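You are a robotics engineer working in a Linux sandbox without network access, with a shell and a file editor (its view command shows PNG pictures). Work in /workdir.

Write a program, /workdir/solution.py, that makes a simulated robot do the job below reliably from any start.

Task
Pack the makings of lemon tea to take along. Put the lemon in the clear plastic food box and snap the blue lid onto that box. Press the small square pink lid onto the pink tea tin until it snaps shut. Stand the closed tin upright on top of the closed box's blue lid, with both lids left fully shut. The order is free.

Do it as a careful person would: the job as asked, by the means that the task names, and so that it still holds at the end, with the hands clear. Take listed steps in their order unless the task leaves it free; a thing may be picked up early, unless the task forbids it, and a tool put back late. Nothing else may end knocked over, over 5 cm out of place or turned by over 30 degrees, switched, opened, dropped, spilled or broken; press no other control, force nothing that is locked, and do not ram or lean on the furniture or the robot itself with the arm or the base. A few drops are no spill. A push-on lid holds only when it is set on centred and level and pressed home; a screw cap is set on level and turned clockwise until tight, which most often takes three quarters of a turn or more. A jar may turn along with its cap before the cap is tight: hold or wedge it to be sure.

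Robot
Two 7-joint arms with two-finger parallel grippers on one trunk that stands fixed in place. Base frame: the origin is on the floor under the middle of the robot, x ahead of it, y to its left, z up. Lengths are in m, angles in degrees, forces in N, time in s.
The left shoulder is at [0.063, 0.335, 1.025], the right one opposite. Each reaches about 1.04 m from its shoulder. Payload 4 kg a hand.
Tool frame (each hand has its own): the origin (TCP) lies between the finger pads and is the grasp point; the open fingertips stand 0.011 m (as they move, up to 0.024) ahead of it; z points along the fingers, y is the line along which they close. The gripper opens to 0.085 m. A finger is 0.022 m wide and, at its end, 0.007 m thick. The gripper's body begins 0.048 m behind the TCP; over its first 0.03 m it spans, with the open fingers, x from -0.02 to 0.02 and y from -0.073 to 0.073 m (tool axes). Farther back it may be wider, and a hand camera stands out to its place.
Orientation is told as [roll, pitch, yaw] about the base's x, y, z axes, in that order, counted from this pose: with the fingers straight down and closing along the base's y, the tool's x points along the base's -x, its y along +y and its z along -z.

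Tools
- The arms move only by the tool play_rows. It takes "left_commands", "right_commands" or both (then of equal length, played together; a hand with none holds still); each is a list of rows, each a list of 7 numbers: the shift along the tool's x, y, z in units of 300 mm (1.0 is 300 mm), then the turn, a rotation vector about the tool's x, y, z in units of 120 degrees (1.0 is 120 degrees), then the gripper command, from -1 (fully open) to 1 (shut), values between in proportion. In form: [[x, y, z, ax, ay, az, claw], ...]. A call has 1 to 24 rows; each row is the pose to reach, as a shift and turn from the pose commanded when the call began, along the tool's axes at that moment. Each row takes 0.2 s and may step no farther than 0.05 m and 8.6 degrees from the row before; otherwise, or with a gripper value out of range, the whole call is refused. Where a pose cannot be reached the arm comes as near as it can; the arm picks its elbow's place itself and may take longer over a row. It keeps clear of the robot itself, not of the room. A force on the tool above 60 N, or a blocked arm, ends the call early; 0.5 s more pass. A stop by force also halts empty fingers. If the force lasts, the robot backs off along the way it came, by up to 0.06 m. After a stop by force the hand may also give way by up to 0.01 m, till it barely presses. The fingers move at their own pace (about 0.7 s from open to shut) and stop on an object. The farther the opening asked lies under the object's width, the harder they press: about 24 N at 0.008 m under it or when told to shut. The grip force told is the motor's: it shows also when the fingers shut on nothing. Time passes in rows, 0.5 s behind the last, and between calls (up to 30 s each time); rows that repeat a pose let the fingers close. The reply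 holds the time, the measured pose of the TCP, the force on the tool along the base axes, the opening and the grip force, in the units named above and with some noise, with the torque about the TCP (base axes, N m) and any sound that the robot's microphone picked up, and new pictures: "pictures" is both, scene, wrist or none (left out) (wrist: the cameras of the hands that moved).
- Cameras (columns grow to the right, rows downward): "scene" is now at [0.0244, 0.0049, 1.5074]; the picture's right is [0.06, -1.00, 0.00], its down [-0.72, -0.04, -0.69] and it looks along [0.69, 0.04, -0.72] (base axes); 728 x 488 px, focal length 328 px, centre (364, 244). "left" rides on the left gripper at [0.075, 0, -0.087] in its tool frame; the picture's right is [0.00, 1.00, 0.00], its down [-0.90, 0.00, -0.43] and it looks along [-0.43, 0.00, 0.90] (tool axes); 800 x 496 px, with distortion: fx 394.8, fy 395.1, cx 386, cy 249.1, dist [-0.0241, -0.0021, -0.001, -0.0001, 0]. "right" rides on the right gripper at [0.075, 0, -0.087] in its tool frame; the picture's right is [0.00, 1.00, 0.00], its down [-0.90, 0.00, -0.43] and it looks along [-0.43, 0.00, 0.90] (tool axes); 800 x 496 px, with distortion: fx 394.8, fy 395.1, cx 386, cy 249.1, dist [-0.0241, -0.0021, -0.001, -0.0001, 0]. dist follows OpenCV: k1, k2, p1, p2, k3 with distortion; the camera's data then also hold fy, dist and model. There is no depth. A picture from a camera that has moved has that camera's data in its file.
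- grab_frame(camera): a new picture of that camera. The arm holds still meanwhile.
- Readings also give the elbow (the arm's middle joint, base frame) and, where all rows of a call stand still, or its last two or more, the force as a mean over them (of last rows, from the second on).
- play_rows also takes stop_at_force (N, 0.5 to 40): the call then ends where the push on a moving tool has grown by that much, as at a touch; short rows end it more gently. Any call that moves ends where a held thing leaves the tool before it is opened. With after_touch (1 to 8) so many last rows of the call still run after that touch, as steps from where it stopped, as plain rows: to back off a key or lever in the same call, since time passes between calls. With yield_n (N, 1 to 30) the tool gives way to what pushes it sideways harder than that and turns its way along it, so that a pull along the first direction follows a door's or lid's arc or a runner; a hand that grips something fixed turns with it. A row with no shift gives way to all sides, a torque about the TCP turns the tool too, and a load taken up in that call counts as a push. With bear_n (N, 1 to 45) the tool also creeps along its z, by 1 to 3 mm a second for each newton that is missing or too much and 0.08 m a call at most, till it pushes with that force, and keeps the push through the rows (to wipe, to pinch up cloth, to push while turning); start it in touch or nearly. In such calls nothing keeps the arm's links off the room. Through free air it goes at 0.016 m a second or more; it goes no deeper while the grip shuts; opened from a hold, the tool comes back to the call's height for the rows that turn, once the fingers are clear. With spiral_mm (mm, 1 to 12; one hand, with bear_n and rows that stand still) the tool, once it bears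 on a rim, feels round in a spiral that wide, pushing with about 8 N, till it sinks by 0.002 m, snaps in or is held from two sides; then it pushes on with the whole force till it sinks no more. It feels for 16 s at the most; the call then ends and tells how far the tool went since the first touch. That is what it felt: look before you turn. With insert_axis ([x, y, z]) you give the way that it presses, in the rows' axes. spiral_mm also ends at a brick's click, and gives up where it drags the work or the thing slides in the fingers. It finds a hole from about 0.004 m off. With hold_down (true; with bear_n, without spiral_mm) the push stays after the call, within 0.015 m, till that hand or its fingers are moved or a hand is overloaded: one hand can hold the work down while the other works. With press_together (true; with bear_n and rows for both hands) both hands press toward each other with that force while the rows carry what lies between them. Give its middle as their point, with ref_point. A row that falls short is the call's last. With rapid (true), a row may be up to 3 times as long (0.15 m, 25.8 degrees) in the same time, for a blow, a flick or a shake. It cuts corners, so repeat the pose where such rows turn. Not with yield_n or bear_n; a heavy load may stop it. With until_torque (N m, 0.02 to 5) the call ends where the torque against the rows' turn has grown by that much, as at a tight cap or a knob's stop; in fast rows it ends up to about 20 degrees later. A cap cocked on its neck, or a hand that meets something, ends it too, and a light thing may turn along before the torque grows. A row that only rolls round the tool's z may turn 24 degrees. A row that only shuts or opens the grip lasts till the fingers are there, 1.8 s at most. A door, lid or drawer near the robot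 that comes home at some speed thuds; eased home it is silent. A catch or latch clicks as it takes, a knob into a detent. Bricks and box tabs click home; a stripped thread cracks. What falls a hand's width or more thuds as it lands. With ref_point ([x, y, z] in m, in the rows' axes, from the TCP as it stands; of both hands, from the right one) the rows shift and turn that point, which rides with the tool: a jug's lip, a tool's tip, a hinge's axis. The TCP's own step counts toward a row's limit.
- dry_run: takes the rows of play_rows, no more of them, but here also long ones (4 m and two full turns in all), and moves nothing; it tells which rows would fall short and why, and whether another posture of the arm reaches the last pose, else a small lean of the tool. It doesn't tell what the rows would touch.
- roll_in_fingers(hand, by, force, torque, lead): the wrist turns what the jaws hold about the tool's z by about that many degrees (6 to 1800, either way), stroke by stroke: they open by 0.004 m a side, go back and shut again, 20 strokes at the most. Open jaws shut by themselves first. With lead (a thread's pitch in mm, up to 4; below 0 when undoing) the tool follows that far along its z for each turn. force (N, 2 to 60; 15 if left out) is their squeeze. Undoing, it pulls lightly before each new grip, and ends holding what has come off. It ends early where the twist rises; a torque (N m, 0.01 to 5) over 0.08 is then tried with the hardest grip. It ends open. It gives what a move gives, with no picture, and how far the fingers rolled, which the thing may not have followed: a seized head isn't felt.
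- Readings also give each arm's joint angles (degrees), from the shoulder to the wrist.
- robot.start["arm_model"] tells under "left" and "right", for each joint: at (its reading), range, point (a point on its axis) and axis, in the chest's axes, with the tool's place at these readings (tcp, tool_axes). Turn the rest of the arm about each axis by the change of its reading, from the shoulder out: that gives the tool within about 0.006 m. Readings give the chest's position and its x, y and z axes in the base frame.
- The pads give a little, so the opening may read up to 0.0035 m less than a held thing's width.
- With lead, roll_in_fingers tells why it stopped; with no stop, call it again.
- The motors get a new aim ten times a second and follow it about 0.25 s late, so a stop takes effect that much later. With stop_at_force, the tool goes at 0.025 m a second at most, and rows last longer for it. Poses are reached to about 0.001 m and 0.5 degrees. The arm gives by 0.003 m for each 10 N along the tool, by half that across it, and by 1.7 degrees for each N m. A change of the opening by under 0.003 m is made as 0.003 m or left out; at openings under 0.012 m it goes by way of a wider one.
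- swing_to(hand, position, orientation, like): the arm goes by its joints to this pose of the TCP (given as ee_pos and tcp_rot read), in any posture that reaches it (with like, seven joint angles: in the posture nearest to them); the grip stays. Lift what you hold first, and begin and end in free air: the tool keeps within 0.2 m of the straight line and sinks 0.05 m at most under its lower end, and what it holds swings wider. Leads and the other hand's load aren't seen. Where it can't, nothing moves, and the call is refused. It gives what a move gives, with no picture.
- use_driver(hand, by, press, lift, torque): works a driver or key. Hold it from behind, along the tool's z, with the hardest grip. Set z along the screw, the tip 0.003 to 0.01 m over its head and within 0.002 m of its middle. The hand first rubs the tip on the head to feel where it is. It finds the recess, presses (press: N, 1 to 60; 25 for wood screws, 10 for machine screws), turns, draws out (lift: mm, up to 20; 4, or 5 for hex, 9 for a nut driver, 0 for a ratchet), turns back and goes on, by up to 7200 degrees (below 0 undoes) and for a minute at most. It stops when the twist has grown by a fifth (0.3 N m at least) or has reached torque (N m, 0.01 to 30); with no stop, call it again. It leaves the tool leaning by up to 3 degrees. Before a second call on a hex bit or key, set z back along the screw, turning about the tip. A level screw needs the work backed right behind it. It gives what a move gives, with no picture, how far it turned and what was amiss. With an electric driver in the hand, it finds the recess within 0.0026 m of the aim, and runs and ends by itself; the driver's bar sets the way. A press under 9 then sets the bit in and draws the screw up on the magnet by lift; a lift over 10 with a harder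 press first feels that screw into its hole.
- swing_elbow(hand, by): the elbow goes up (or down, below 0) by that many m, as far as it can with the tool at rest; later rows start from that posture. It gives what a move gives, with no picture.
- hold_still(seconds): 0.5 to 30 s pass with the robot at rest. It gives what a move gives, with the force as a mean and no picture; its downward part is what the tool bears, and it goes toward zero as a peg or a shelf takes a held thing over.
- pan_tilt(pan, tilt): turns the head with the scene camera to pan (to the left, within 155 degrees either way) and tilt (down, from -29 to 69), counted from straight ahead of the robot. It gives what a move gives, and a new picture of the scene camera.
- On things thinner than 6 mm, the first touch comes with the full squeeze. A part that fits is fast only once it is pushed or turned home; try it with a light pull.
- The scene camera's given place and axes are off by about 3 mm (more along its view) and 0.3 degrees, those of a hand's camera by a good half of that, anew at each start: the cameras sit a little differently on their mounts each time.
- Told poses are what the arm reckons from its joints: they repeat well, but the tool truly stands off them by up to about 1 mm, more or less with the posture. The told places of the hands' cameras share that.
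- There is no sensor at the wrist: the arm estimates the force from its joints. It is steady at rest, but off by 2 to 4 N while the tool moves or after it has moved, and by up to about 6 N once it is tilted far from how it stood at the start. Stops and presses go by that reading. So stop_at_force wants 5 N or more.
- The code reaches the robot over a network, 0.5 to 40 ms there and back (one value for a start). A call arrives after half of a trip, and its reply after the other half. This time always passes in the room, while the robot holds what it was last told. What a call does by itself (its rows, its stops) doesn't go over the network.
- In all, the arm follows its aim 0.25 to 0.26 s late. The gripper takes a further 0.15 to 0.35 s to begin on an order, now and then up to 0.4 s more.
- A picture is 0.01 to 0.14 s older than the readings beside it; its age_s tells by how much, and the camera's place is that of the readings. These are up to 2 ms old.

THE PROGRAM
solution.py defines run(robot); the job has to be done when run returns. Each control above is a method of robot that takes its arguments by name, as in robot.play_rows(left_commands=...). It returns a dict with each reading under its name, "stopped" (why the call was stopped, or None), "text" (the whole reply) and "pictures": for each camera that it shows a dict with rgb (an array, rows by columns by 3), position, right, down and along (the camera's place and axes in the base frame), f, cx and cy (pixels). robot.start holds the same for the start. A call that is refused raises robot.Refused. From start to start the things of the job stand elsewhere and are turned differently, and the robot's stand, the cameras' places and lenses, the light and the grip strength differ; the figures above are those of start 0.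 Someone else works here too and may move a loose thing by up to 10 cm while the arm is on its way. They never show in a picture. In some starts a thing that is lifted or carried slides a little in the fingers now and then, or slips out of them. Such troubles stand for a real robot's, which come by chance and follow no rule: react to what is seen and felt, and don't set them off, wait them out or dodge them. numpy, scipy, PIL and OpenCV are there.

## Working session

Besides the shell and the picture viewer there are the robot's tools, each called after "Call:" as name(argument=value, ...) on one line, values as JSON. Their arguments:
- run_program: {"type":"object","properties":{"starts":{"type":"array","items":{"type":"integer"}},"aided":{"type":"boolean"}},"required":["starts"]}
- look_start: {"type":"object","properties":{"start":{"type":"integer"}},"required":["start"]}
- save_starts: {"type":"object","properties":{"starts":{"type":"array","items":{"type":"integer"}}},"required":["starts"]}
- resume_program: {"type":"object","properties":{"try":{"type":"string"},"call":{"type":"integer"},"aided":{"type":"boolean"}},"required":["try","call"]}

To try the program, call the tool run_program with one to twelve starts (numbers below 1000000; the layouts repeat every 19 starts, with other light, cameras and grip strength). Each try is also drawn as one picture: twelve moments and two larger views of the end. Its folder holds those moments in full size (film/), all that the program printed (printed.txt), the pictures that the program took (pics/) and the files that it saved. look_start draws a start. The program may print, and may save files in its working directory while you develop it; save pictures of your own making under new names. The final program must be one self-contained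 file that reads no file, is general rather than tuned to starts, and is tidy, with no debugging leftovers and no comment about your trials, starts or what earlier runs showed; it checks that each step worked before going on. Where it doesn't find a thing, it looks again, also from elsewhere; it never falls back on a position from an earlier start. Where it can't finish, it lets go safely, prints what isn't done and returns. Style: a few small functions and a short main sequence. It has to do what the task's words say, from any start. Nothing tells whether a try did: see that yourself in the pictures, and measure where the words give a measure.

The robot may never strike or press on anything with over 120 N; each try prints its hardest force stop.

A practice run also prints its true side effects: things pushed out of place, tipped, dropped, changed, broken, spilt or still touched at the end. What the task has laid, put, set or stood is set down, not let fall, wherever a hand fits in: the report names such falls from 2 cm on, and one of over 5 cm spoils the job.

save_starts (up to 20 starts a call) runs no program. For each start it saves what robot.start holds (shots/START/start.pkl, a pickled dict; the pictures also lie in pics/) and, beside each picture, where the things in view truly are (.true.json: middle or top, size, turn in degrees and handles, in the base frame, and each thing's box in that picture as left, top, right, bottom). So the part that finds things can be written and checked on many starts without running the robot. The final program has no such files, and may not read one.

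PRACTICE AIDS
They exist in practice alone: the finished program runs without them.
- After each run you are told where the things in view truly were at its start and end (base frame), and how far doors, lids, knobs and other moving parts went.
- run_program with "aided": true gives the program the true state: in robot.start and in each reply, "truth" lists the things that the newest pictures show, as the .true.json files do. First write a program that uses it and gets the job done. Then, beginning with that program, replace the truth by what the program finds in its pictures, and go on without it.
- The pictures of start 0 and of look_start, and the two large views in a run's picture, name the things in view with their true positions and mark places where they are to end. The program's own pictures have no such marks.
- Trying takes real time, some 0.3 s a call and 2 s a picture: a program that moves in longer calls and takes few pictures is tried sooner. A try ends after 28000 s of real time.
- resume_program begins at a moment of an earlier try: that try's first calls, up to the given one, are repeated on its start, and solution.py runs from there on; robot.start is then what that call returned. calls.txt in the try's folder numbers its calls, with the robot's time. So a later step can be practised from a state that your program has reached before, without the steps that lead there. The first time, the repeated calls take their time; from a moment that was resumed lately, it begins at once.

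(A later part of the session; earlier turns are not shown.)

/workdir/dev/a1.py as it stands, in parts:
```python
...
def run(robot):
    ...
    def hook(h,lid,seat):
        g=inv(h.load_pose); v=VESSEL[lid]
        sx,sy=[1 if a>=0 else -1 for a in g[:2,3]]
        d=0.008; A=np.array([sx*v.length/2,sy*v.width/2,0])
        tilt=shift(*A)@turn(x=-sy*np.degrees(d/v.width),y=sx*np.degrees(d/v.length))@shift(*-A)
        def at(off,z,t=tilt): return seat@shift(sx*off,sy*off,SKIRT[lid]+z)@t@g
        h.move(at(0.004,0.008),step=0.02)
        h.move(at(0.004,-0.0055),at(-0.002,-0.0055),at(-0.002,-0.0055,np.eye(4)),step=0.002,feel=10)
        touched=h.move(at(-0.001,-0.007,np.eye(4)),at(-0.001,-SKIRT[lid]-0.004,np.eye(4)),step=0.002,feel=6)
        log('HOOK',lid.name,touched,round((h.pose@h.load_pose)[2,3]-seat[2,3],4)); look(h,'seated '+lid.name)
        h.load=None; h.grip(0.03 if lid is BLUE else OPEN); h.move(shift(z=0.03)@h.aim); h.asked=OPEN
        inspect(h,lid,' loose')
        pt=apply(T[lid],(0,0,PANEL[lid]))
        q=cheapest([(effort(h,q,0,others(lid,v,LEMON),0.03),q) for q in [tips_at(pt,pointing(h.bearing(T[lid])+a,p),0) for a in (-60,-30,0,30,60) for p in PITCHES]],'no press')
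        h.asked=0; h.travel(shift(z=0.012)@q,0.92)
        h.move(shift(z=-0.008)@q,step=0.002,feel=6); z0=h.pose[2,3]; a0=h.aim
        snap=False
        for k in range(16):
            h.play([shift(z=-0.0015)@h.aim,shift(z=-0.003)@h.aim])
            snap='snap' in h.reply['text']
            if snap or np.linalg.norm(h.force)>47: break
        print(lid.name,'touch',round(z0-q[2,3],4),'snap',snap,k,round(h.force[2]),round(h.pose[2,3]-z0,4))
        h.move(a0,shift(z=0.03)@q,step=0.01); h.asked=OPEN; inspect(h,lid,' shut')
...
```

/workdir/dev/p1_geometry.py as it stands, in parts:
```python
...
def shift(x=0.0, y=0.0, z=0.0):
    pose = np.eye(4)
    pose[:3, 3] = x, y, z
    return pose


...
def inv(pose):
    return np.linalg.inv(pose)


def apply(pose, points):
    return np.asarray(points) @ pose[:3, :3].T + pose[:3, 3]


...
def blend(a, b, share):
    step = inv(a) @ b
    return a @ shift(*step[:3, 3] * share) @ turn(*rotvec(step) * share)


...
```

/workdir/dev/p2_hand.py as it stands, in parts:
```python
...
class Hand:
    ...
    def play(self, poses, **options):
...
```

```bash
cd /workdir; grep -v grab_frame runs/007_start2/log.txt | awk '/PLAN blue/{p=1} p' | cut -c1-260
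```

```text
PLAN blue lid right 1.4941438399149987 [0.706, -0.35, 0.7973] yaw -90.0 tilt 0.0 0.016649961471557617
  30 t59.6 l n20 [0.5003, 0.5506, 1.0502] [0.1, 20.0, 179.8] F [0.1, 0.4, 0.2] op 0.0847 [-34, 13, -1, 93, -12, 56, 39]
  31 t62.3 r n10 [0.7146, -0.3485, 0.9458] [0.0, 12.0, 178.9] F [-1.4, -1.3, -3.0] op 0.0851 [-6, 43, -10, 62, 8, 62, -4]
  33 t66.8 r n16 [0.7053, -0.3496, 0.8323] [-0.1, -0.1, 90.3] F [-0.6, -1.3, -0.6] op 0.0353 [2, 56, 9, 54, -8, 69, -83]
  35 t69.0 r n8 [0.7052, -0.3503, 0.7967] [-0.1, 0.0, 90.3] F [-0.7, -0.2, 1.9] op 0.0353 [1, 59, 8, 56, -8, 64, -83]
  36 t70.1 r n1 [0.7054, -0.3498, 0.7974] [-0.1, 0.0, 89.8] F [0.8, -0.9, -0.7] op 0.0119 [1, 59, 8, 56, -8, 64, -83]
      TRUE blue lid [0.769, -0.35, 0.768] -90.0 0 [0.76, 0.777]
  38 t73.0 r n13 [0.6688, -0.1378, 0.9281] [0.0, 0.4, 143.1] F [-0.5, -1.5, -1.8] op 0.0 [17, 51, 0, 48, 0, 80, -54] stopped in row 13 (right hand): the held thing left the tool; the commanded pose is now the measured one
      TRUE blue lid [0.729, -0.102, 0.829] -45.0 8 [0.808, 0.85]
SETBACK the blue lid slipped out of the fingers
  39 hold_still {'seconds': 1}
  41 t76.3 r n1 [0.6688, -0.1378, 0.9281] [-0.1, 0.4, 143.1] F [-1.0, -1.8, -2.0] op 0.0847 [17, 51, 0, 48, 0, 80, -54]
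  42 t77.0 r n1 [0.6683, -0.1381, 0.9504] [0.0, 0.4, 143.1] F [-0.3, -1.0, -1.8] op 0.0847 [17, 50, 0, 45, 0, 83, -54]
  44 t79.5 r n10 [0.687, -0.1169, 1.0024] [0.1, 18.4, -160.7] F [-0.3, 0.0, -2.8] op 0.0847 [12, 38, -12, 63, 9, 60, -5]
PLAN blue lid right 2.3301814378333687 [0.6678, -0.0302, 0.8596] yaw 45.0 tilt 8.0 0.021002769470214844
  46 t80.9 r n4 [0.687, -0.1161, 1.0029] [0.1, 18.4, -160.8] F [-0.3, -0.5, -3.0] op 0.0847 [12, 38, -12, 63, 9, 60, -5]
  48 t83.6 r n6 [0.6673, -0.0304, 0.8945] [0.3, 8.2, -134.6] F [-0.1, -1.1, -1.6] op 0.0353 [18, 53, -17, 52, 12, 67, 13]
  50 t85.5 r n7 [0.668, -0.0302, 0.8607] [0.4, 8.2, -134.7] F [-0.3, -1.3, 1.1] op 0.0353 [18, 55, -17, 55, 13, 63, 12]
  51 t86.8 r n1 [0.6683, -0.03, 0.8614] [0.2, 7.9, -134.7] F [-0.9, -1.3, 1.1] op 0.0119 [18, 55, -17, 54, 13, 64, 13]
      TRUE lemon [0.714, -0.128, 0.792] 13.0 26 [0.748, 0.837]
      TRUE blue lid [0.73, -0.101, 0.83] -45.0 3 [0.818, 0.843]
  53 t89.5 r n7 [0.7264, -0.1735, 0.9288] [0.3, 7.9, -126.9] F [0.7, 1.2, -2.3] op 0.0119 [4, 55, -20, 42, 12, 77, 35]
      TRUE lemon [0.714, -0.127, 0.792] 12.0 25 [0.747, 0.837]
      TRUE blue lid [0.797, -0.236, 0.897] -37.0 3 [0.885, 0.91]
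  55 t90.8 r n4 [0.6359, -0.0536, 0.928] [0.4, 7.8, -126.9] F [0.5, -2.3, -1.9] op 0.0119 [14, 47, -21, 60, 13, 67, 20]
      TRUE blue lid [0.707, -0.116, 0.897] -37.0 3 [0.885, 0.91]
  57 t92.7 r n3 [0.6355, -0.0466, 0.8734] [2.6, 4.4, -126.7] F [-1.0, -1.0, -1.9] op 0.0119 [18, 51, -18, 61, 16, 64, 17]
      TRUE blue lid [0.706, -0.111, 0.842] -37.0 6 [0.826, 0.859]
  58 t96.4 r n16 [0.6361, -0.0576, 0.8562] [0.6, 7.9, -126.8] F [1.2, -1.4, -0.7] op 0.0119 [13, 50, -20, 66, 15, 57, 19]
      TRUE lemon [0.715, -0.129, 0.793] 13.0 25 [0.748, 0.838]
      TRUE food box [0.707, -0.119, 0.791] 143.0 0 [0.76, 0.823]
      TRUE blue lid [0.707, -0.119, 0.825] -37.0 1 [0.814, 0.835]
  59 t98.1 r n6 [0.6368, -0.0563, 0.8527] [0.6, 7.6, -127.0] F [0.5, -1.7, 4.5] op 0.0119 [14, 51, -20, 66, 15, 57, 19]
      TRUE lemon [0.715, -0.128, 0.792] 13.0 25 [0.747, 0.837]
      TRUE food box [0.708, -0.119, 0.791] 143.0 0 [0.76, 0.823]
      TRUE blue lid [0.708, -0.118, 0.823] -37.0 1 [0.813, 0.832]
HOOK blue lid False 0.0001
  61 t99.7 r n1 [0.6366, -0.0564, 0.8528] [0.4, 7.5, -126.9] F [2.3, -0.8, -1.0] op 0.0301 [14, 51, -20, 66, 14, 58, 19]
      TRUE blue lid [0.707, -0.118, 0.823] -37.0 0 [0.814, 0.831]
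  62 t100.4 r n1 [0.6367, -0.0567, 0.8783] [0.3, 7.5, -126.9] F [0.5, 1.0, -1.6] op 0.0301 [14, 49, -20, 64, 14, 61, 20]
  63 t102.8 r n9 [0.6641, -0.1323, 0.997] [-0.3, 18.3, -161.3] F [0.2, 0.6, -2.3] op 0.0851 [10, 34, -12, 70, 8, 56, -5]
  65 t105.8 r n7 [0.7143, -0.1157, 0.8663] [-0.1, 8.1, -161.5] F [-1.4, -1.1, -1.1] op 0.0 [14, 55, -10, 52, 9, 64, -4]
  66 t108.5 r n11 [0.7137, -0.1154, 0.8527] [-0.1, 8.2, -161.4] F [-0.5, -1.1, 0.4] op 0.0 [14, 56, -10, 53, 9, 63, -4] stopped in row 11 (right hand): FORCE's line, as far along as 
      TRUE blue lid [0.708, -0.118, 0.823] -37.0 0 [0.814, 0.831]
  67 t109.4 r n2 [0.7138, -0.1153, 0.8525] [-0.1, 8.2, -161.4] F [-1.5, -1.7, 3.7] op 0.0 [14, 56, -10, 53, 9, 62, -4]
  68 t110.3 r n2 [0.7139, -0.1153, 0.8523] [-0.1, 8.2, -161.4] F [-3.1, -2.2, 7.5] op 0.0 [14, 56, -10, 53, 9, 62, -4]
      TRUE food box [0.708, -0.118, 0.791] 143.0 0 [0.76, 0.823]
      TRUE blue lid [0.708, -0.118, 0.822] -37.0 0 [0.814, 0.831]
  69 t111.2 r n2 [0.714, -0.1152, 0.8522] [-0.1, 8.3, -161.4] F [-4.6, -2.6, 11.2] op 0.0 [14, 56, -10, 53, 9, 62, -4]
  70 t112.1 r n2 [0.7143, -0.1152, 0.8521] [0.0, 8.3, -161.4] F [-5.8, -3.4, 15.0] op 0.0 [14, 56, -10, 53, 9, 62, -4]
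  71 t113.0 r n2 [0.7144, -0.1152, 0.852] [0.0, 8.5, -161.4] F [-5.6, -3.4, 18.2] op 0.0 [14, 56, -10, 53, 9, 62, -4]
  72 t113.9 r n2 [0.7145, -0.1151, 0.8519] [0.0, 8.5, -161.4] F [-7.0, -3.8, 21.8] op 0.0 [14, 56, -10, 53, 9, 62, -4]
      TRUE lemon [0.716, -0.128, 0.792] 13.0 25 [0.747, 0.837]
      TRUE blue lid [0.709, -0.118, 0.822] -37.0 0 [0.814, 0.831]
  73 t114.8 r n2 [0.7147, -0.115, 0.8518] [0.0, 8.6, -161.4] F [-8.7, -4.5, 25.4] op 0.0 [14, 56, -10, 53, 9, 62, -4]
  74 t115.7 r n2 [0.7148, -0.1148, 0.8517] [0.0, 8.6, -161.4] F [-10.2, -5.0, 28.9] op 0.0 [14, 56, -10, 53, 9, 62, -4]
      TRUE food box [0.709, -0.118, 0.791] 143.0 0 [0.76, 0.823]
  75 t116.6 r n2 [0.7151, -0.1147, 0.8515] [0.0, 8.6, -161.4] F [-11.0, -5.3, 31.4] op 0.0 [14, 56, -10, 53, 9, 62, -4]
      TRUE blue lid [0.709, -0.117, 0.822] -37.0 0 [0.813, 0.831]
  76 t117.5 r n2 [0.7154, -0.1149, 0.8506] [0.0, 8.8, -161.4] F [-11.1, -5.1, 35.1] op 0.0 [14, 56, -10, 53, 9, 61, -4] heard: snap
      TRUE lemon [0.717, -0.128, 0.792] 13.0 25 [0.747, 0.837]
      TRUE blue lid [0.71, -0.118, 0.821] -37.0 0 [0.813, 0.83]
  77 t119.6 r n8 [0.7137, -0.115, 0.8832] [-0.1, 8.2, -161.4] F [-0.1, 0.1, -2.9] op 0.0 [14, 54, -10, 50, 9, 66, -3]
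      TRUE lemon [0.716, -0.128, 0.792] 13.0 25 [0.747, 0.837]
      TRUE blue lid [0.709, -0.118, 0.821] -37.0 0 [0.813, 0.83]
  78 t121.4 r n6 [0.6666, -0.1322, 0.9939] [0.1, 18.0, -161.4] F [-0.7, -0.3, -3.8] op 0.0851 [11, 35, -11, 70, 8, 57, -4]
PLAN pink lid left 3.7172311252062995 [0.7509, 0.25, 0.7779] yaw 0.0 tilt 30.0 0.00966644287109375
  80 t124.7 r n14 [0.4992, -0.5496, 1.0488] [-0.1, 20.4, 179.9] F [-0.3, 1.5, -4.2] op 0.0851 [-37, 13, -4, 94, -12, 55, 38]
  81 t127.6 l n12 [0.6937, 0.2562, 0.92] [0.0, 11.9, 172.7] F [-2.6, 1.1, -0.1] op 0.0847 [5, 42, -2, 69, 1, 56, 0]
  83 t129.8 l n8 [0.7505, 0.2489, 0.8137] [0.0, 30.3, 179.7] F [-0.7, 0.5, 0.6] op 0.0847 [11, 48, 4, 85, 3, 15, -12]
  85 t131.9 l n8 [0.7502, 0.2493, 0.7785] [0.0, 30.1, 179.7] F [-0.8, 1.2, 0.4] op 0.0847 [11, 52, 4, 86, 3, 11, -12]
  86 t133.5 l n1 [0.7501, 0.2494, 0.7785] [0.0, 30.1, 179.8] F [-0.7, 1.2, 0.5] op 0.0815 [11, 52, 4, 86, 3, 11, -12]
  88 t135.2 l n11 [0.7501, 0.2463, 0.9074] [0.0, 30.0, 179.2] F [-0.3, 1.4, -0.1] op 0.0 [10, 40, 3, 81, 3, 28, -10] stopped in row 5 (left hand): the held thing left the tool; the commanded pose is now the measured one
      TRUE pink lid [0.749, 0.25, 0.769] -90.0 0 [0.76, 0.778]
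SETBACK the pink lid slipped out of the fingers
  89 hold_still {'seconds': 1}
  91 t138.5 l n1 [0.7501, 0.2463, 0.9075] [0.0, 30.0, 179.2] F [-0.4, 1.2, -0.2] op 0.0851 [10, 40, 3, 81, 3, 28, -10]
  92 t139.4 l n2 [0.7495, 0.2465, 0.9498] [0.0, 30.0, 179.2] F [-0.7, 0.0, -0.5] op 0.0851 [10, 37, 3, 78, 3, 34, -9]
  94 t141.1 l n6 [0.6934, 0.2572, 0.92] [-0.1, 12.3, 172.9] F [-0.8, 1.8, 0.1] op 0.0851 [5, 41, -1, 70, 1, 55, 0]
PLAN pink lid left 3.717251001924427 [0.7499, 0.25, 0.7779] yaw 0.0 tilt 30.0 0.010498762130737305
  96 t142.5 l n4 [0.6935, 0.2571, 0.9198] [0.1, 11.8, 172.9] F [-0.7, 1.3, -0.5] op 0.0851 [5, 42, -1, 69, 1, 56, 0]
  98 t144.7 l n8 [0.7499, 0.25, 0.8122] [0.1, 30.1, -179.7] F [0.0, 0.0, 0.5] op 0.0851 [11, 48, 4, 85, 3, 15, -12]
  100 t146.7 l n7 [0.7496, 0.25, 0.7773] [0.1, 30.0, -179.7] F [-1.5, 0.4, -0.3] op 0.0851 [11, 52, 5, 86, 3, 11, -12]
  101 t148.3 l n1 [0.7494, 0.2502, 0.7778] [0.1, 30.0, -179.7] F [-2.2, 0.8, 0.1] op 0.0815 [11, 52, 5, 86, 3, 11, -12]
  103 t151.0 l n11 [0.7405, 0.0827, 0.9074] [0.1, 30.2, 142.9] F [-1.1, 1.1, 0.1] op 0.0815 [5, 47, -18, 71, 5, 34, 18]
      TRUE pink lid [0.74, 0.083, 0.898] -127.0 0 [0.889, 0.907]
  105 t153.1 l n4 [0.8605, 0.1141, 0.9085] [0.0, 30.1, 143.0] F [-0.4, -0.9, 0.1] op 0.0815 [5, 64, -19, 33, 4, 56, 25]
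      TRUE pink lid [0.86, 0.114, 0.899] -127.0 0 [0.89, 0.908]
  107 t155.2 l n2 [0.8648, 0.1142, 0.9064] [4.3, 25.9, 145.0] F [0.9, -0.7, 0.5] op 0.0815 [9, 77, -18, 1, 3, 79, 26] left hand out of reach, approached as far as the arm can: row 2 (row 2: joint 4 at its end (1 is at the should
      TRUE pink lid [0.864, 0.114, 0.897] -127.0 6 [0.883, 0.912]
  108 t156.8 l n21 [0.8647, 0.1152, 0.9017] [4.8, 25.8, 145.4] F [-0.2, 0.3, -0.4] op 0.0815 [9, 77, -15, 2, 0, 79, 26] left hand out of reach, approached as far as the arm can: row 4 (row 4: joint 4 at its end (1 is at the should
      TRUE pink lid [0.863, 0.115, 0.893] -127.0 6 [0.878, 0.907]
```

```bash
cd /workdir; python3 - <<'E'
s=open('dev/a1.py').read()
s=s.replace("""        sx,sy=[1 if a>=0 else -1 for a in g[:2,3]]
""","""        back=apply(inv(seat),h.shoulder)[:2]
        sx,sy=[np.sign(a if abs(a)>0.04 else b) for a,b in zip(g[:2,3],back)]
""")
s=s.replace("""            h.play([shift(z=-0.0015)@h.aim,shift(z=-0.003)@h.aim])
""","""            e=shift(*(h.force-f0)[:2]*0.0006,-0.004)@h.aim
            h.play([blend(h.aim,e,0.5),e])
""").replace("a0=h.aim\n","a0=h.aim; f0=h.force\n")
open('dev/a1.py','w').write(s)
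E
cat dev/p1_geometry.py dev/p3_view.py dev/p2_hand.py dev/p4_plan.py dev/a1.py > solution.py
```

```text
(no output)
```

Call:
run_program(starts=[1,2,3,4,5,6,7,8,9,10,11,12], aided=true)

```text
start 1: the program ran to its end; ended at 159 s after 109 calls; force stops 0; side effects: none; picture: runs/008_start1/film.png
truly, at the start (base frame, m): lemon middle [0.825, 0.49, 0.788], turned -120.0 degrees; food box top [0.659, 0.016, 0.764], turned 30.0 degrees; food box middle [0.659, 0.016, 0.791], turned 30.0 degrees; tea tin middle [0.731, 0.216, 0.816], turned 148.0 degrees; lid middle [0.72, -0.25, 0.768], turned -90.0 degrees
truly, at the end (base frame, m): food box middle [0.661, 0.015, 0.791], turned 30.0 degrees; tea tin middle [0.661, 0.015, 0.882], turned 150.0 degrees; lid middle [0.661, 0.015, 0.821], turned -150.0 degrees; lid middle [0.661, 0.015, 0.933], turned -120.0 degrees
blue lid touch -0.001 snap True 7 34 -0.002
pink lid touch 0.0005 snap True 5 25 -0.0018

start 2: the program ran to its end; ended at 150 s after 101 calls; force stops 0; side effects: none; picture: runs/008_start2/film.png
truly, at the start (base frame, m): lemon middle [0.838, 0.41, 0.788], turned -2.0 degrees; food box top [0.707, -0.117, 0.764], turned 143.0 degrees; food box middle [0.707, -0.117, 0.791], turned 143.0 degrees; tea tin middle [0.86, 0.114, 0.816], turned 53.0 degrees; lid middle [0.77, -0.35, 0.768], turned -90.0 degrees
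truly, at the end (base frame, m): food box middle [0.709, -0.117, 0.791], turned 143.0 degrees; tea tin middle [0.867, 0.114, 0.816], turned 48.0 degrees; lid middle [0.709, -0.117, 0.821], turned -37.0 degrees; lid middle [0.864, 0.11, 0.874], turned -130.0 degrees; spinach clump middle [0.985, 0.033, 0.769]; baked chicken thigh middle [1.05, 0.054, 0.776]; spinach clump middle [0.991, -0.061, 0.77]; pink serving spoon middle [1.127, 0.124, 0.816], turned 90.0 degrees; spinach clump middle [1.101, 0.014, 0.773]; baked chicken thigh middle [1.136, 0.238, 0.797]; baked chicken thigh middle [1.103, -0.059, 0.775]; foil-lined baking pan middle [1.152, -0.002, 0.788], turned 170.0 degrees; baked chicken thigh middle [1.168, 0.029, 0.776]; flowered plate middle [1.131, 0.303, 0.771], turned -90.0 degrees; spinach clump middle [1.194, -0.06, 0.772]
blue lid touch -0.0007 snap True 7 33 -0.0017
pink lid touch 0.0005 snap False 15 25 -0.0016
FAILED the left arm did not get where it was sent

start 3: the program ran to its end; ended at 163 s after 105 calls; force stops 0; side effects: lemon broken; picture: runs/008_start3/film.png
truly, at the start (base frame, m): lemon middle [0.828, 0.506, 0.788], turned 97.0 degrees; food box top [0.703, -0.026, 0.764], turned -118.0 degrees; food box middle [0.703, -0.026, 0.791], turned -118.0 degrees; tea tin middle [0.72, 0.189, 0.816], turned -100.0 degrees; lid middle [0.72, -0.3, 0.768], turned -90.0 degrees
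truly, at the end (base frame, m): food box middle [0.706, -0.025, 0.791], turned -118.0 degrees; tea tin middle [0.706, -0.024, 0.882], turned -118.0 degrees; lid middle [0.706, -0.025, 0.821], turned -118.0 degrees; lid middle [0.706, -0.024, 0.933], turned 152.0 degrees; spinach clump middle [0.941, -0.011, 0.77]; spinach clump middle [0.935, 0.083, 0.769]; baked chicken thigh middle [1.0, 0.104, 0.776]
blue lid touch -0.001 snap True 6 28 -0.0014
pink lid touch -0.0012 snap True 2 16 -0.0014

start 4: the program crashed; ended at 3 s after 1 calls; force stops 0; side effects: none; picture: runs/008_start4/film.png
truly, at the start (base frame, m): lemon middle [0.86, 0.276, 0.788], turned -147.0 degrees; food box top [0.729, -0.084, 0.764], turned 17.0 degrees; food box middle [0.729, -0.084, 0.791], turned 17.0 degrees; tea tin middle [0.677, 0.104, 0.816], turned -100.0 degrees; lid middle [0.77, -0.3, 0.768], turned -90.0 degrees
truly, at the end (base frame, m): lemon middle [0.86, 0.276, 0.788], turned -147.0 degrees; food box top [0.729, -0.084, 0.764], turned 17.0 degrees; food box middle [0.729, -0.084, 0.791], turned 17.0 degrees; tea tin middle [0.677, 0.104, 0.816], turned -100.0 degrees; lid middle [0.77, -0.3, 0.768], turned -90.0 degrees; lid middle [0.75, 0.3, 0.769], turned -90.0 degrees
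Traceback (most recent call last):
  File "solution.py", line 414, in run
    h.move(shift(0.5,h.shoulder[1],1.06)@pointing(90),shift(0.66,y,1.08)@pointing(0,30)); look(h,'survey')
    ~~~~~~^^^^^^^^^^^^^^^^^^^^^^^^^^^^^^^^^^^^^^^^^^^^^^^^^^^^^^^^^^^^^^^^^^^^^^^^^^^^^^
  File "solution.py", line 208, in move
    raise Setback(f"the {self.side} arm did not get where it was sent")
<run_path>.Setback: the left arm did not get where it was sent

start 5: the program ran to its end; ended at 146 s after 97 calls; force stops 0; side effects: none; picture: runs/008_start5/film.png
truly, at the start (base frame, m): lemon middle [0.835, 0.46, 0.788], turned 133.0 degrees; food box top [0.658, -0.077, 0.764], turned -90.0 degrees; food box middle [0.658, -0.077, 0.791], turned -90.0 degrees; tea tin middle [0.806, 0.146, 0.816], turned -147.0 degrees; lid middle [0.72, -0.3, 0.768], turned -90.0 degrees
truly, at the end (base frame, m): food box middle [0.659, -0.076, 0.791], turned -90.0 degrees; tea tin middle [0.812, 0.145, 0.816], turned -152.0 degrees; lid middle [0.659, -0.076, 0.821], turned -90.0 degrees; lid middle [0.808, 0.142, 0.874], turned -151.0 degrees; spinach clump middle [0.935, 0.083, 0.769]; baked chicken thigh middle [1.0, 0.104, 0.776]; spinach clump middle [0.941, -0.011, 0.77]; pink serving spoon middle [1.077, 0.174, 0.816], turned 90.0 degrees; spinach clump middle [1.051, 0.065, 0.773]; baked chicken thigh middle [1.053, -0.009, 0.775]; baked chicken thigh middle [1.086, 0.288, 0.797]; foil-lined baking pan middle [1.102, 0.049, 0.788], turned 170.0 degrees; baked chicken thigh middle [1.118, 0.079, 0.776]; flowered plate middle [1.081, 0.353, 0.771], turned -90.0 degrees; spinach clump middle [1.144, -0.009, 0.772]
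blue lid touch -0.001 snap True 3 17 -0.0019
pink lid touch 0.0003 snap False 15 28 -0.0012
FAILED the left arm did not get where it was sent

start 6: the program ran to its end; ended at 155 s after 104 calls; force stops 0; side effects: lemon broken; picture: runs/008_start6/film.png
truly, at the start (base frame, m): lemon middle [0.633, 0.398, 0.788], turned 162.0 degrees; food box top [0.708, -0.012, 0.764], turned 74.0 degrees; food box middle [0.708, -0.012, 0.791], turned 74.0 degrees; tea tin middle [0.712, 0.192, 0.816], turned -132.0 degrees; lid middle [0.67, -0.3, 0.768], turned -90.0 degrees
truly, at the end (base frame, m): food box middle [0.709, -0.011, 0.791], turned 74.0 degrees; tea tin middle [0.709, -0.011, 0.882], turned -121.0 degrees; lid middle [0.709, -0.011, 0.821], turned -106.0 degrees; lid middle [0.709, -0.011, 0.933], turned -121.0 degrees; spinach clump middle [0.891, -0.011, 0.77]; spinach clump middle [0.885, 0.083, 0.769]; baked chicken thigh middle [0.95, 0.104, 0.776]; baked chicken thigh middle [1.003, -0.009, 0.775]; spinach clump middle [1.001, 0.064, 0.773]
blue lid touch -0.0007 snap True 4 20 -0.0018
pink lid touch -0.0002 snap True 3 20 -0.0016

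start 7: the program ran to its end; ended at 148 s after 101 calls; force stops 0; side effects: none; picture: runs/008_start7/film.png
truly, at the start (base frame, m): lemon middle [0.812, 0.35, 0.788], turned -105.0 degrees; food box top [0.677, -0.073, 0.764], turned -71.0 degrees; food box middle [0.677, -0.073, 0.791], turned -71.0 degrees; tea tin middle [0.825, 0.074, 0.816], turned -7.0 degrees; lid middle [0.72, -0.3, 0.768], turned -90.0 degrees
truly, at the end (base frame, m): food box middle [0.678, -0.07, 0.791], turned -71.0 degrees; tea tin middle [0.833, 0.006, 0.816], turned -1.0 degrees; lid middle [0.678, -0.07, 0.821], turned -71.0 degrees; lid middle [0.833, 0.013, 0.875], turned -93.0 degrees; spinach clump middle [0.941, -0.011, 0.77]; spinach clump middle [0.935, 0.083, 0.769]; baked chicken thigh middle [1.0, 0.104, 0.776]; baked chicken thigh middle [1.053, -0.009, 0.775]; spinach clump middle [1.051, 0.065, 0.773]; foil-lined baking pan middle [1.102, 0.049, 0.788], turned 170.0 degrees; pink serving spoon middle [1.077, 0.174, 0.816], turned 90.0 degrees; baked chicken thigh middle [1.118, 0.079, 0.776]; tongs middle [0.903, -0.326, 0.775], turned -88.0 degrees; baked chicken thigh middle [1.086, 0.288, 0.797]; baked chicken thigh middle [1.2, -0.045, 0.776]
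blue lid touch -0.0011 snap True 7 35 -0.0018
pink lid touch 0.0005 snap False 15 24 -0.0016
FAILED the left arm did not get where it was sent

start 8: the program ran to its end; ended at 109 s after 68 calls; force stops 0; side effects: lemon broken; picture: runs/008_start8/film.png
truly, at the start (base frame, m): lemon middle [0.799, 0.369, 0.788], turned -110.0 degrees; food box top [0.746, -0.05, 0.764], turned 86.0 degrees; food box middle [0.746, -0.05, 0.791], turned 86.0 degrees; tea tin middle [0.748, 0.17, 0.816], turned 87.0 degrees; lid middle [0.72, -0.3, 0.768], turned -90.0 degrees
truly, at the end (base frame, m): lemon middle [0.747, -0.049, 0.792], turned 176.0 degrees; food box middle [0.747, -0.049, 0.791], turned 86.0 degrees; tea tin middle [0.748, 0.17, 0.816], turned 87.0 degrees; lid middle [0.748, -0.049, 0.827], turned -94.0 degrees; spinach clump middle [0.941, -0.011, 0.77]; spinach clump middle [0.935, 0.083, 0.769]; baked chicken thigh middle [1.0, 0.104, 0.776]; baked chicken thigh middle [1.053, -0.009, 0.775]; tongs middle [0.903, -0.326, 0.775], turned -88.0 degrees; lid middle [0.7, 0.3, 0.769], turned -90.0 degrees; foil-lined baking pan middle [1.102, 0.049, 0.788], turned 170.0 degrees; baked chicken thigh middle [1.118, 0.079, 0.776]; spinach clump middle [1.144, -0.009, 0.772]; pink serving spoon middle [1.077, 0.174, 0.816], turned 90.0 degrees; sauce ladle middle [0.992, -0.33, 0.79], turned -90.0 degrees
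blue lid touch -0.0006 snap False 15 25 -0.0007
FAILED the right arm did not get where it was sent

start 9: the program crashed; ended at 2 s after 1 calls; force stops 0; side effects: none; picture: runs/008_start9/film.png
truly, at the start (base frame, m): lemon middle [0.81, 0.144, 0.788], turned 170.0 degrees; food box top [0.726, -0.062, 0.764], turned 162.0 degrees; food box middle [0.726, -0.062, 0.791], turned 162.0 degrees; tea tin middle [0.669, 0.145, 0.816], turned -72.0 degrees; lid middle [0.72, -0.35, 0.768], turned -90.0 degrees; lid middle [0.7, 0.25, 0.769], turned -90.0 degrees
truly, at the end (base frame, m): lemon middle [0.81, 0.144, 0.788], turned 170.0 degrees; food box top [0.726, -0.062, 0.764], turned 162.0 degrees; food box middle [0.726, -0.062, 0.791], turned 162.0 degrees; tea tin middle [0.669, 0.145, 0.816], turned -72.0 degrees; lid middle [0.72, -0.35, 0.768], turned -90.0 degrees; lid middle [0.7, 0.25, 0.769], turned -90.0 degrees
Traceback (most recent call last):
  File "solution.py", line 414, in run
    h.move(shift(0.5,h.shoulder[1],1.06)@pointing(90),shift(0.66,y,1.08)@pointing(0,30)); look(h,'survey')
    ~~~~~~^^^^^^^^^^^^^^^^^^^^^^^^^^^^^^^^^^^^^^^^^^^^^^^^^^^^^^^^^^^^^^^^^^^^^^^^^^^^^^
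  File "solution.py", line 208, in move
    raise Setback(f"the {self.side} arm did not get where it was sent")
<run_path>.Setback: the left arm did not get where it was sent

start 10: the program ran to its end; ended at 116 s after 87 calls; force stops 0; side effects: none; picture: runs/008_start10/film.png
truly, at the start (base frame, m): lemon middle [0.79, 0.406, 0.788], turned -164.0 degrees; food box top [0.821, -0.04, 0.764], turned -86.0 degrees; food box middle [0.821, -0.04, 0.791], turned -86.0 degrees; tea tin middle [0.784, 0.131, 0.816], turned 13.0 degrees; lid middle [0.77, -0.3, 0.768], turned -90.0 degrees
truly, at the end (base frame, m): lemon middle [0.821, -0.04, 0.792], turned -179.0 degrees; food box top [0.821, -0.04, 0.764], turned -87.0 degrees; food box middle [0.821, -0.04, 0.791], turned -87.0 degrees; tea tin middle [0.784, 0.131, 0.816], turned 13.0 degrees; lid middle [0.752, -0.185, 0.803], turned -86.0 degrees; tongs middle [0.953, -0.326, 0.775], turned -88.0 degrees; spinach clump middle [0.991, -0.011, 0.77]; sauce ladle middle [1.042, -0.33, 0.79], turned -90.0 degrees; lid middle [0.75, 0.3, 0.769], turned -90.0 degrees
SETBACK the blue lid slipped out of the fingers
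SETBACK missed
SETBACK missed
SETBACK missed
FAILED gave up

start 11: the program ran to its end; ended at 163 s after 107 calls; force stops 0; side effects: none; picture: runs/008_start11/film.png
truly, at the start (base frame, m): lemon middle [0.804, 0.531, 0.788], turned -65.0 degrees; food box top [0.677, 0.043, 0.764], turned -94.0 degrees; food box middle [0.677, 0.043, 0.791], turned -94.0 degrees; tea tin middle [0.715, 0.222, 0.816], turned 96.0 degrees; lid middle [0.72, -0.25, 0.768], turned -90.0 degrees
truly, at the end (base frame, m): food box middle [0.678, 0.044, 0.791], turned -94.0 degrees; tea tin middle [0.678, 0.044, 0.882], turned 71.0 degrees; lid middle [0.678, 0.044, 0.821], turned -94.0 degrees; lid middle [0.678, 0.044, 0.933], turned -109.0 degrees
blue lid touch -0.0009 snap True 7 33 -0.0017
pink lid touch -0.0006 snap True 3 21 -0.0011

start 12: the program crashed; ended at 3 s after 1 calls; force stops 0; side effects: none; picture: runs/008_start12/film.png
truly, at the start (base frame, m): lemon middle [0.808, 0.132, 0.788], turned -157.0 degrees; food box top [0.728, -0.115, 0.764], turned -69.0 degrees; food box middle [0.728, -0.115, 0.791], turned -69.0 degrees; tea tin middle [0.616, 0.067, 0.816], turned -48.0 degrees; lid middle [0.72, -0.35, 0.768], turned -90.0 degrees; lid middle [0.7, 0.25, 0.769], turned -90.0 degrees
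truly, at the end (base frame, m): lemon middle [0.808, 0.132, 0.788], turned -157.0 degrees; food box top [0.728, -0.115, 0.764], turned -69.0 degrees; food box middle [0.728, -0.115, 0.791], turned -69.0 degrees; tea tin middle [0.616, 0.067, 0.816], turned -48.0 degrees; lid middle [0.72, -0.35, 0.768], turned -90.0 degrees; lid middle [0.7, 0.25, 0.769], turned -90.0 degrees
Traceback (most recent call last):
  File "solution.py", line 414, in run
    h.move(shift(0.5,h.shoulder[1],1.06)@pointing(90),shift(0.66,y,1.08)@pointing(0,30)); look(h,'survey')
    ~~~~~~^^^^^^^^^^^^^^^^^^^^^^^^^^^^^^^^^^^^^^^^^^^^^^^^^^^^^^^^^^^^^^^^^^^^^^^^^^^^^^
  File "solution.py", line 208, in move
    raise Setback(f"the {self.side} arm did not get where it was sent")
<run_path>.Setback: the left arm did not get where it was sent
```

```bash
cd /workdir/runs; for i in 4 9 12; do grep -v TRUE 008_start$i/log.txt | tail -1; done; echo; grep -v grab_frame 008_start3/log.txt | awk '/PLAN lemon/{p=1} /PLAN blue/{p=0} p' | cut -c1-170; echo;  grep -v grab_frame 008_start5/log.txt | awk '/PLAN pink/{p=1} p' | cut -c1-190 | sed -n 7,28p; echo; grep -v grab_frame 008_start8/log.txt | awk '/PLAN blue/{p=1} p' | cut -c1-190 | sed -n 8,24p; echo; grep -B4 -A1 "SETBACK the blue" 008_start10/log.txt | cut -c1-200; grep -n -B3 "TRUE tea tin" 008_start7/log.txt | head -12 | cut -c1-150
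```

```text
  1 t2.8 l n24 [0.472, 0.2912, 1.0649] [0.0, -0.3, -61.3] F [0.2, 0.8, 0.9] op 0.0853 [-33, 62, -118, 85, 61, 117, 175] left hand out of reach, approached as far as the arm can: row 9 (row 9: joint 6, 7 at its end (1 is at the sho
  1 t2.5 l n24 [0.4996, 0.2893, 1.0409] [0.3, -0.2, -59.6] F [0.5, 2.1, -0.3] op 0.0853 [-30, 66, -117, 83, 66, 117, 175] left hand out of reach, approached as far as the arm can: row 9 (row 9: joint 6, 7 at its end (1 is at the sho
  1 t2.6 l n24 [0.4975, 0.2951, 1.0534] [0.3, -0.3, -58.0] F [-0.1, 0.4, -0.8] op 0.0852 [-32, 64, -116, 82, 65, 117, 175] left hand out of reach, approached as far as the arm can: row 8 (row 8: joint 6, 7 at its end (1 is at the sho

PLAN lemon left 9.816628581640913 [0.8257, 0.5049, 0.7937] yaw 100.3 tilt 25.2 0.0431976318359375
  13 t31.8 l n12 [0.7846, 0.4968, 0.9202] [-0.1, 17.8, -167.6] F [-0.6, 0.8, 0.6] op 0.0853 [-25, 58, -40, 45, 38, 66, -15]
  15 t35.4 l n15 [0.8257, 0.5048, 0.8438] [24.2, 7.4, -79.8] F [-0.2, -1.0, 1.1] op 0.0853 [-16, 61, -17, 50, 29, 47, -103]
  17 t38.3 l n11 [0.8254, 0.5048, 0.7933] [24.2, 7.4, -79.8] F [1.0, 0.6, 1.9] op 0.0853 [-16, 64, -15, 52, 30, 42, -105]
  18 t40.1 l n1 [0.8251, 0.5049, 0.7949] [24.4, 7.3, -79.8] F [0.4, 0.4, 3.3] op 0.0493 [-16, 64, -15, 53, 30, 41, -105]
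      TRUE lemon [0.83, 0.507, 0.788] 97.0 1 [0.759, 0.818]
  20 t44.7 l n19 [0.7025, 0.0063, 0.9182] [24.4, 7.4, 170.6] F [1.0, -0.4, 0.2] op 0.0493 [1, 65, -56, 44, 29, 70, -22]
      TRUE lemon [0.703, 0.001, 0.912] -12.0 1 [0.882, 0.941]
  22 t45.6 l n1 [0.7032, -0.0227, 0.9191] [24.2, 7.4, 170.2] F [0.7, -1.3, -1.3] op 0.0493 [5, 66, -55, 39, 29, 71, -22]
      TRUE lemon [0.704, -0.028, 0.913] -13.0 1 [0.883, 0.942]
      TRUE lemon [0.703, -0.029, 0.912] -13.0 1 [0.883, 0.942]
  24 t47.2 l n5 [0.703, -0.0201, 0.8288] [24.2, 7.4, 170.3] F [-0.1, -0.3, 0.6] op 0.0493 [3, 71, -54, 47, 32, 61, -22]
      TRUE lemon [0.704, -0.026, 0.822] -13.0 1 [0.793, 0.852]
  25 t49.8 l n10 [0.7034, -0.0208, 0.799] [24.3, 7.4, 170.2] F [0.0, 0.0, 2.2] op 0.0493 [3, 73, -53, 48, 32, 58, -22] stopped in row 10 (left hand): FORCE's line, as far
      TRUE lemon [0.704, -0.026, 0.792] -13.0 1 [0.763, 0.822]
  26 t51.1 l n1 [0.7034, -0.0206, 0.7989] [24.3, 7.4, 170.2] F [0.3, -0.2, 2.0] op 0.0707 [3, 73, -53, 48, 32, 58, -22]
      TRUE lemon [0.708, -0.017, 0.792] -13.0 21 [0.752, 0.832]
  27 t52.5 l n4 [0.7029, -0.0206, 0.879] [24.3, 7.4, 170.2] F [1.4, -0.6, -0.4] op 0.0707 [4, 67, -54, 44, 29, 66, -22]
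      TRUE lemon [0.704, -0.025, 0.792] -12.0 2 [0.763, 0.821]
  28 t54.5 l n7 [0.6556, 0.0017, 0.9925] [0.2, 12.1, 150.5] F [0.7, 0.5, 0.0] op 0.0853 [12, 52, -49, 47, 40, 79, -17]

      TRUE pink lid [0.7, 0.299, 0.769] -90.0 0 [0.76, 0.778]
  67 t110.3 l n13 [0.6563, 0.1446, 0.9383] [0.0, 25.0, 122.7] F [0.0, 1.4, -0.1] op 0.0816 [-17, 45, -48, 79, 21, 47, 30]
      TRUE pink lid [0.656, 0.145, 0.929] -147.0 0 [0.92, 0.938]
  69 t111.9 l n4 [0.8058, 0.1448, 0.9074] [-0.1, 24.9, 122.7] F [-0.9, 0.7, -0.3] op 0.0816 [-4, 65, -43, 35, 22, 67, 41]
      TRUE pink lid [0.806, 0.145, 0.898] -147.0 0 [0.888, 0.907]
  71 t112.8 l n2 [0.7967, 0.1472, 0.907] [-7.2, 31.1, 119.4] F [2.0, 1.6, 1.0] op 0.0816 [-11, 59, -44, 56, 23, 47, 39]
      TRUE pink lid [0.799, 0.147, 0.894] -147.0 10 [0.875, 0.913]
  72 t117.4 l n20 [0.808, 0.1442, 0.8942] [-1.9, 26.5, 121.9] F [0.6, 1.7, 2.1] op 0.0816 [-5, 65, -43, 41, 22, 61, 41] stopped in row 20 (left hand): FORCE's line, as far along as t
      TRUE tea tin [0.81, 0.145, 0.816] -152.0 0 [0.76, 0.873]
      TRUE pink lid [0.808, 0.145, 0.881] -147.0 2 [0.87, 0.892]
  73 t118.7 l n12 [0.8083, 0.1445, 0.8945] [-1.2, 26.1, 122.2] F [0.0, 0.9, 1.8] op 0.0816 [-5, 65, -42, 39, 22, 62, 41] stopped in row 4 (left hand): FORCE's line, as far along as th
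      TRUE pink lid [0.808, 0.145, 0.882] -147.0 1 [0.871, 0.892]
HOOK pink lid True 0.0176
  75 t119.9 l n1 [0.8083, 0.1444, 0.8945] [-1.2, 26.1, 122.3] F [0.1, 0.6, 1.2] op 0.0853 [-5, 65, -42, 39, 22, 62, 41]
      TRUE pink lid [0.807, 0.143, 0.874] -151.0 13 [0.857, 0.892]
  76 t120.7 l n1 [0.8085, 0.1438, 0.9241] [-0.9, 26.0, 122.3] F [-1.4, 1.2, -0.2] op 0.0853 [-4, 64, -42, 35, 21, 67, 41]
  77 t122.8 l n8 [0.7653, 0.1539, 0.9679] [0.0, 17.4, 165.6] F [0.3, 2.2, -0.3] op 0.0853 [5, 52, -25, 45, 22, 68, -9]
  79 t125.2 l n4 [0.8071, 0.1427, 0.9221] [0.0, 24.2, 165.6] F [-0.2, 0.7, 0.7] op 0.0 [5, 55, -23, 49, 24, 54, -11]
  80 t128.1 l n11 [0.8075, 0.1433, 0.9102] [0.0, 24.7, 165.6] F [0.8, 1.6, 0.4] op 0.0 [5, 55, -23, 51, 24, 51, -11] stopped in row 11 (left hand): FORCE's line, as far along as t
      TRUE tea tin [0.811, 0.145, 0.816] -152.0 0 [0.76, 0.873]
      TRUE pink lid [0.808, 0.143, 0.874] -151.0 13 [0.857, 0.892]
  81 t129.0 l n2 [0.8076, 0.1433, 0.9098] [0.0, 24.9, 165.6] F [0.1, 1.8, 3.5] op 0.0 [5, 55, -23, 51, 24, 51, -11]

  38 t72.3 r n11 [0.7121, -0.0671, 0.9297] [0.1, 8.1, -93.9] F [-1.7, -1.0, -1.2] op 0.012 [15, 62, -18, 25, 8, 89, 63]
      TRUE blue lid [0.774, -0.08, 0.893] -95.0 4 [0.879, 0.907]
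  40 t73.3 r n2 [0.6821, -0.0381, 0.9303] [0.1, 8.0, -94.0] F [0.5, -1.4, -0.8] op 0.012 [16, 58, -18, 35, 8, 83, 59]
      TRUE blue lid [0.744, -0.051, 0.894] -95.0 4 [0.88, 0.907]
      TRUE blue lid [0.744, -0.051, 0.893] -95.0 4 [0.88, 0.907]
  42 t74.5 r n3 [0.676, -0.0434, 0.8821] [3.7, 10.4, -92.5] F [-0.4, -1.0, -0.4] op 0.012 [13, 54, -19, 53, 8, 65, 60]
      TRUE blue lid [0.741, -0.054, 0.849] -94.0 3 [0.835, 0.863]
  43 t78.2 r n16 [0.686, -0.036, 0.8641] [0.4, 8.1, -92.9] F [-0.6, -2.5, 3.2] op 0.012 [16, 61, -18, 42, 9, 74, 60]
      TRUE lemon [0.746, -0.049, 0.792] 176.0 1 [0.764, 0.821]
      TRUE food box [0.746, -0.049, 0.791] 86.0 0 [0.76, 0.823]
      TRUE blue lid [0.749, -0.048, 0.828] -94.0 4 [0.815, 0.841]
  44 t80.0 r n6 [0.6847, -0.0362, 0.8639] [0.5, 8.1, -92.8] F [0.1, -0.6, 2.4] op 0.012 [16, 60, -18, 42, 9, 73, 60] stopped in row 6 (right hand): FORCE's line, as far along as t
      TRUE blue lid [0.748, -0.049, 0.829] -94.0 3 [0.816, 0.841]
HOOK blue lid True 0.005
  46 t81.4 r n1 [0.6851, -0.0369, 0.8637] [0.0, 8.1, -92.9] F [0.1, -0.5, 1.3] op 0.0304 [16, 61, -18, 41, 9, 74, 60]
      TRUE blue lid [0.747, -0.049, 0.827] -94.0 4 [0.812, 0.842]
  47 t82.1 r n1 [0.6849, -0.0374, 0.8935] [0.0, 8.1, -92.8] F [-0.4, -0.9, 0.0] op 0.0304 [16, 59, -18, 38, 8, 78, 60]

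  37 grab_frame {'camera': 'right'}
  38 t69.1 r n15 [0.7568, -0.2665, 0.9303] [0.1, 24.9, -178.6] F [1.8, -0.9, 0.3] op 0.0 [8, 42, 5, 71, -2, 41, -2] stopped in row 9 (right hand): the held thing left the tool; the commanded pose is n
      TRUE food box [0.821, -0.04, 0.791] -87.0 0 [0.76, 0.823]
      TRUE blue lid [0.752, -0.185, 0.803] -86.0 20 [0.753, 0.853]
SETBACK the blue lid slipped out of the fingers
  39 hold_still {'seconds': 1}
1-      TRUE lemon [0.812, 0.35, 0.788] -105.0 0 [0.76, 0.817]
2-      TRUE food box [0.677, -0.073, 0.791] -71.0 0 [0.76, 0.823]
3:      TRUE tea tin [0.825, 0.074, 0.816] -7.0 0 [0.76, 0.873]
--
14-  9 grab_frame {'camera': 'right'}
15-  10 t24.3 r n14 [0.4996, -0.5507, 1.0496] [0.0, 19.8, 180.0] F [2.3, 0.2, -0.9] op 0.0851 [-40, 14, -9, 93, -9, 56, 36]
16-  11 t28.2 l n16 [0.7938, 0.085, 0.952] [0.0, 24.1, 161.2] F [-2.1, -1.1, 1.1] op 0.0851 [11, 54, -20, 44, 19, 59, -8]
17:      TRUE tea tin [0.831, 0.011, 0.817] -6.0 0 [0.76, 0.873]
18-  12 grab_frame {'camera': 'left'}
19-PLAN lemon left 3.263747070431733 [0.8108, 0.3487, 0.794] yaw 77.1 tilt 17.0 0.09060525894165039
20-  13 t30.9 l n10 [0.7563, 0.3491, 0.92] [-0.1, 12.2, -178.9] F [0.0, -3.6, 0.9] op 0.0851 [-8, 51, -17, 51, 15, 66, -7]
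21:      TRUE tea tin [0.831, 0.01, 0.816] -6.0 0 [0.76, 0.873]
```

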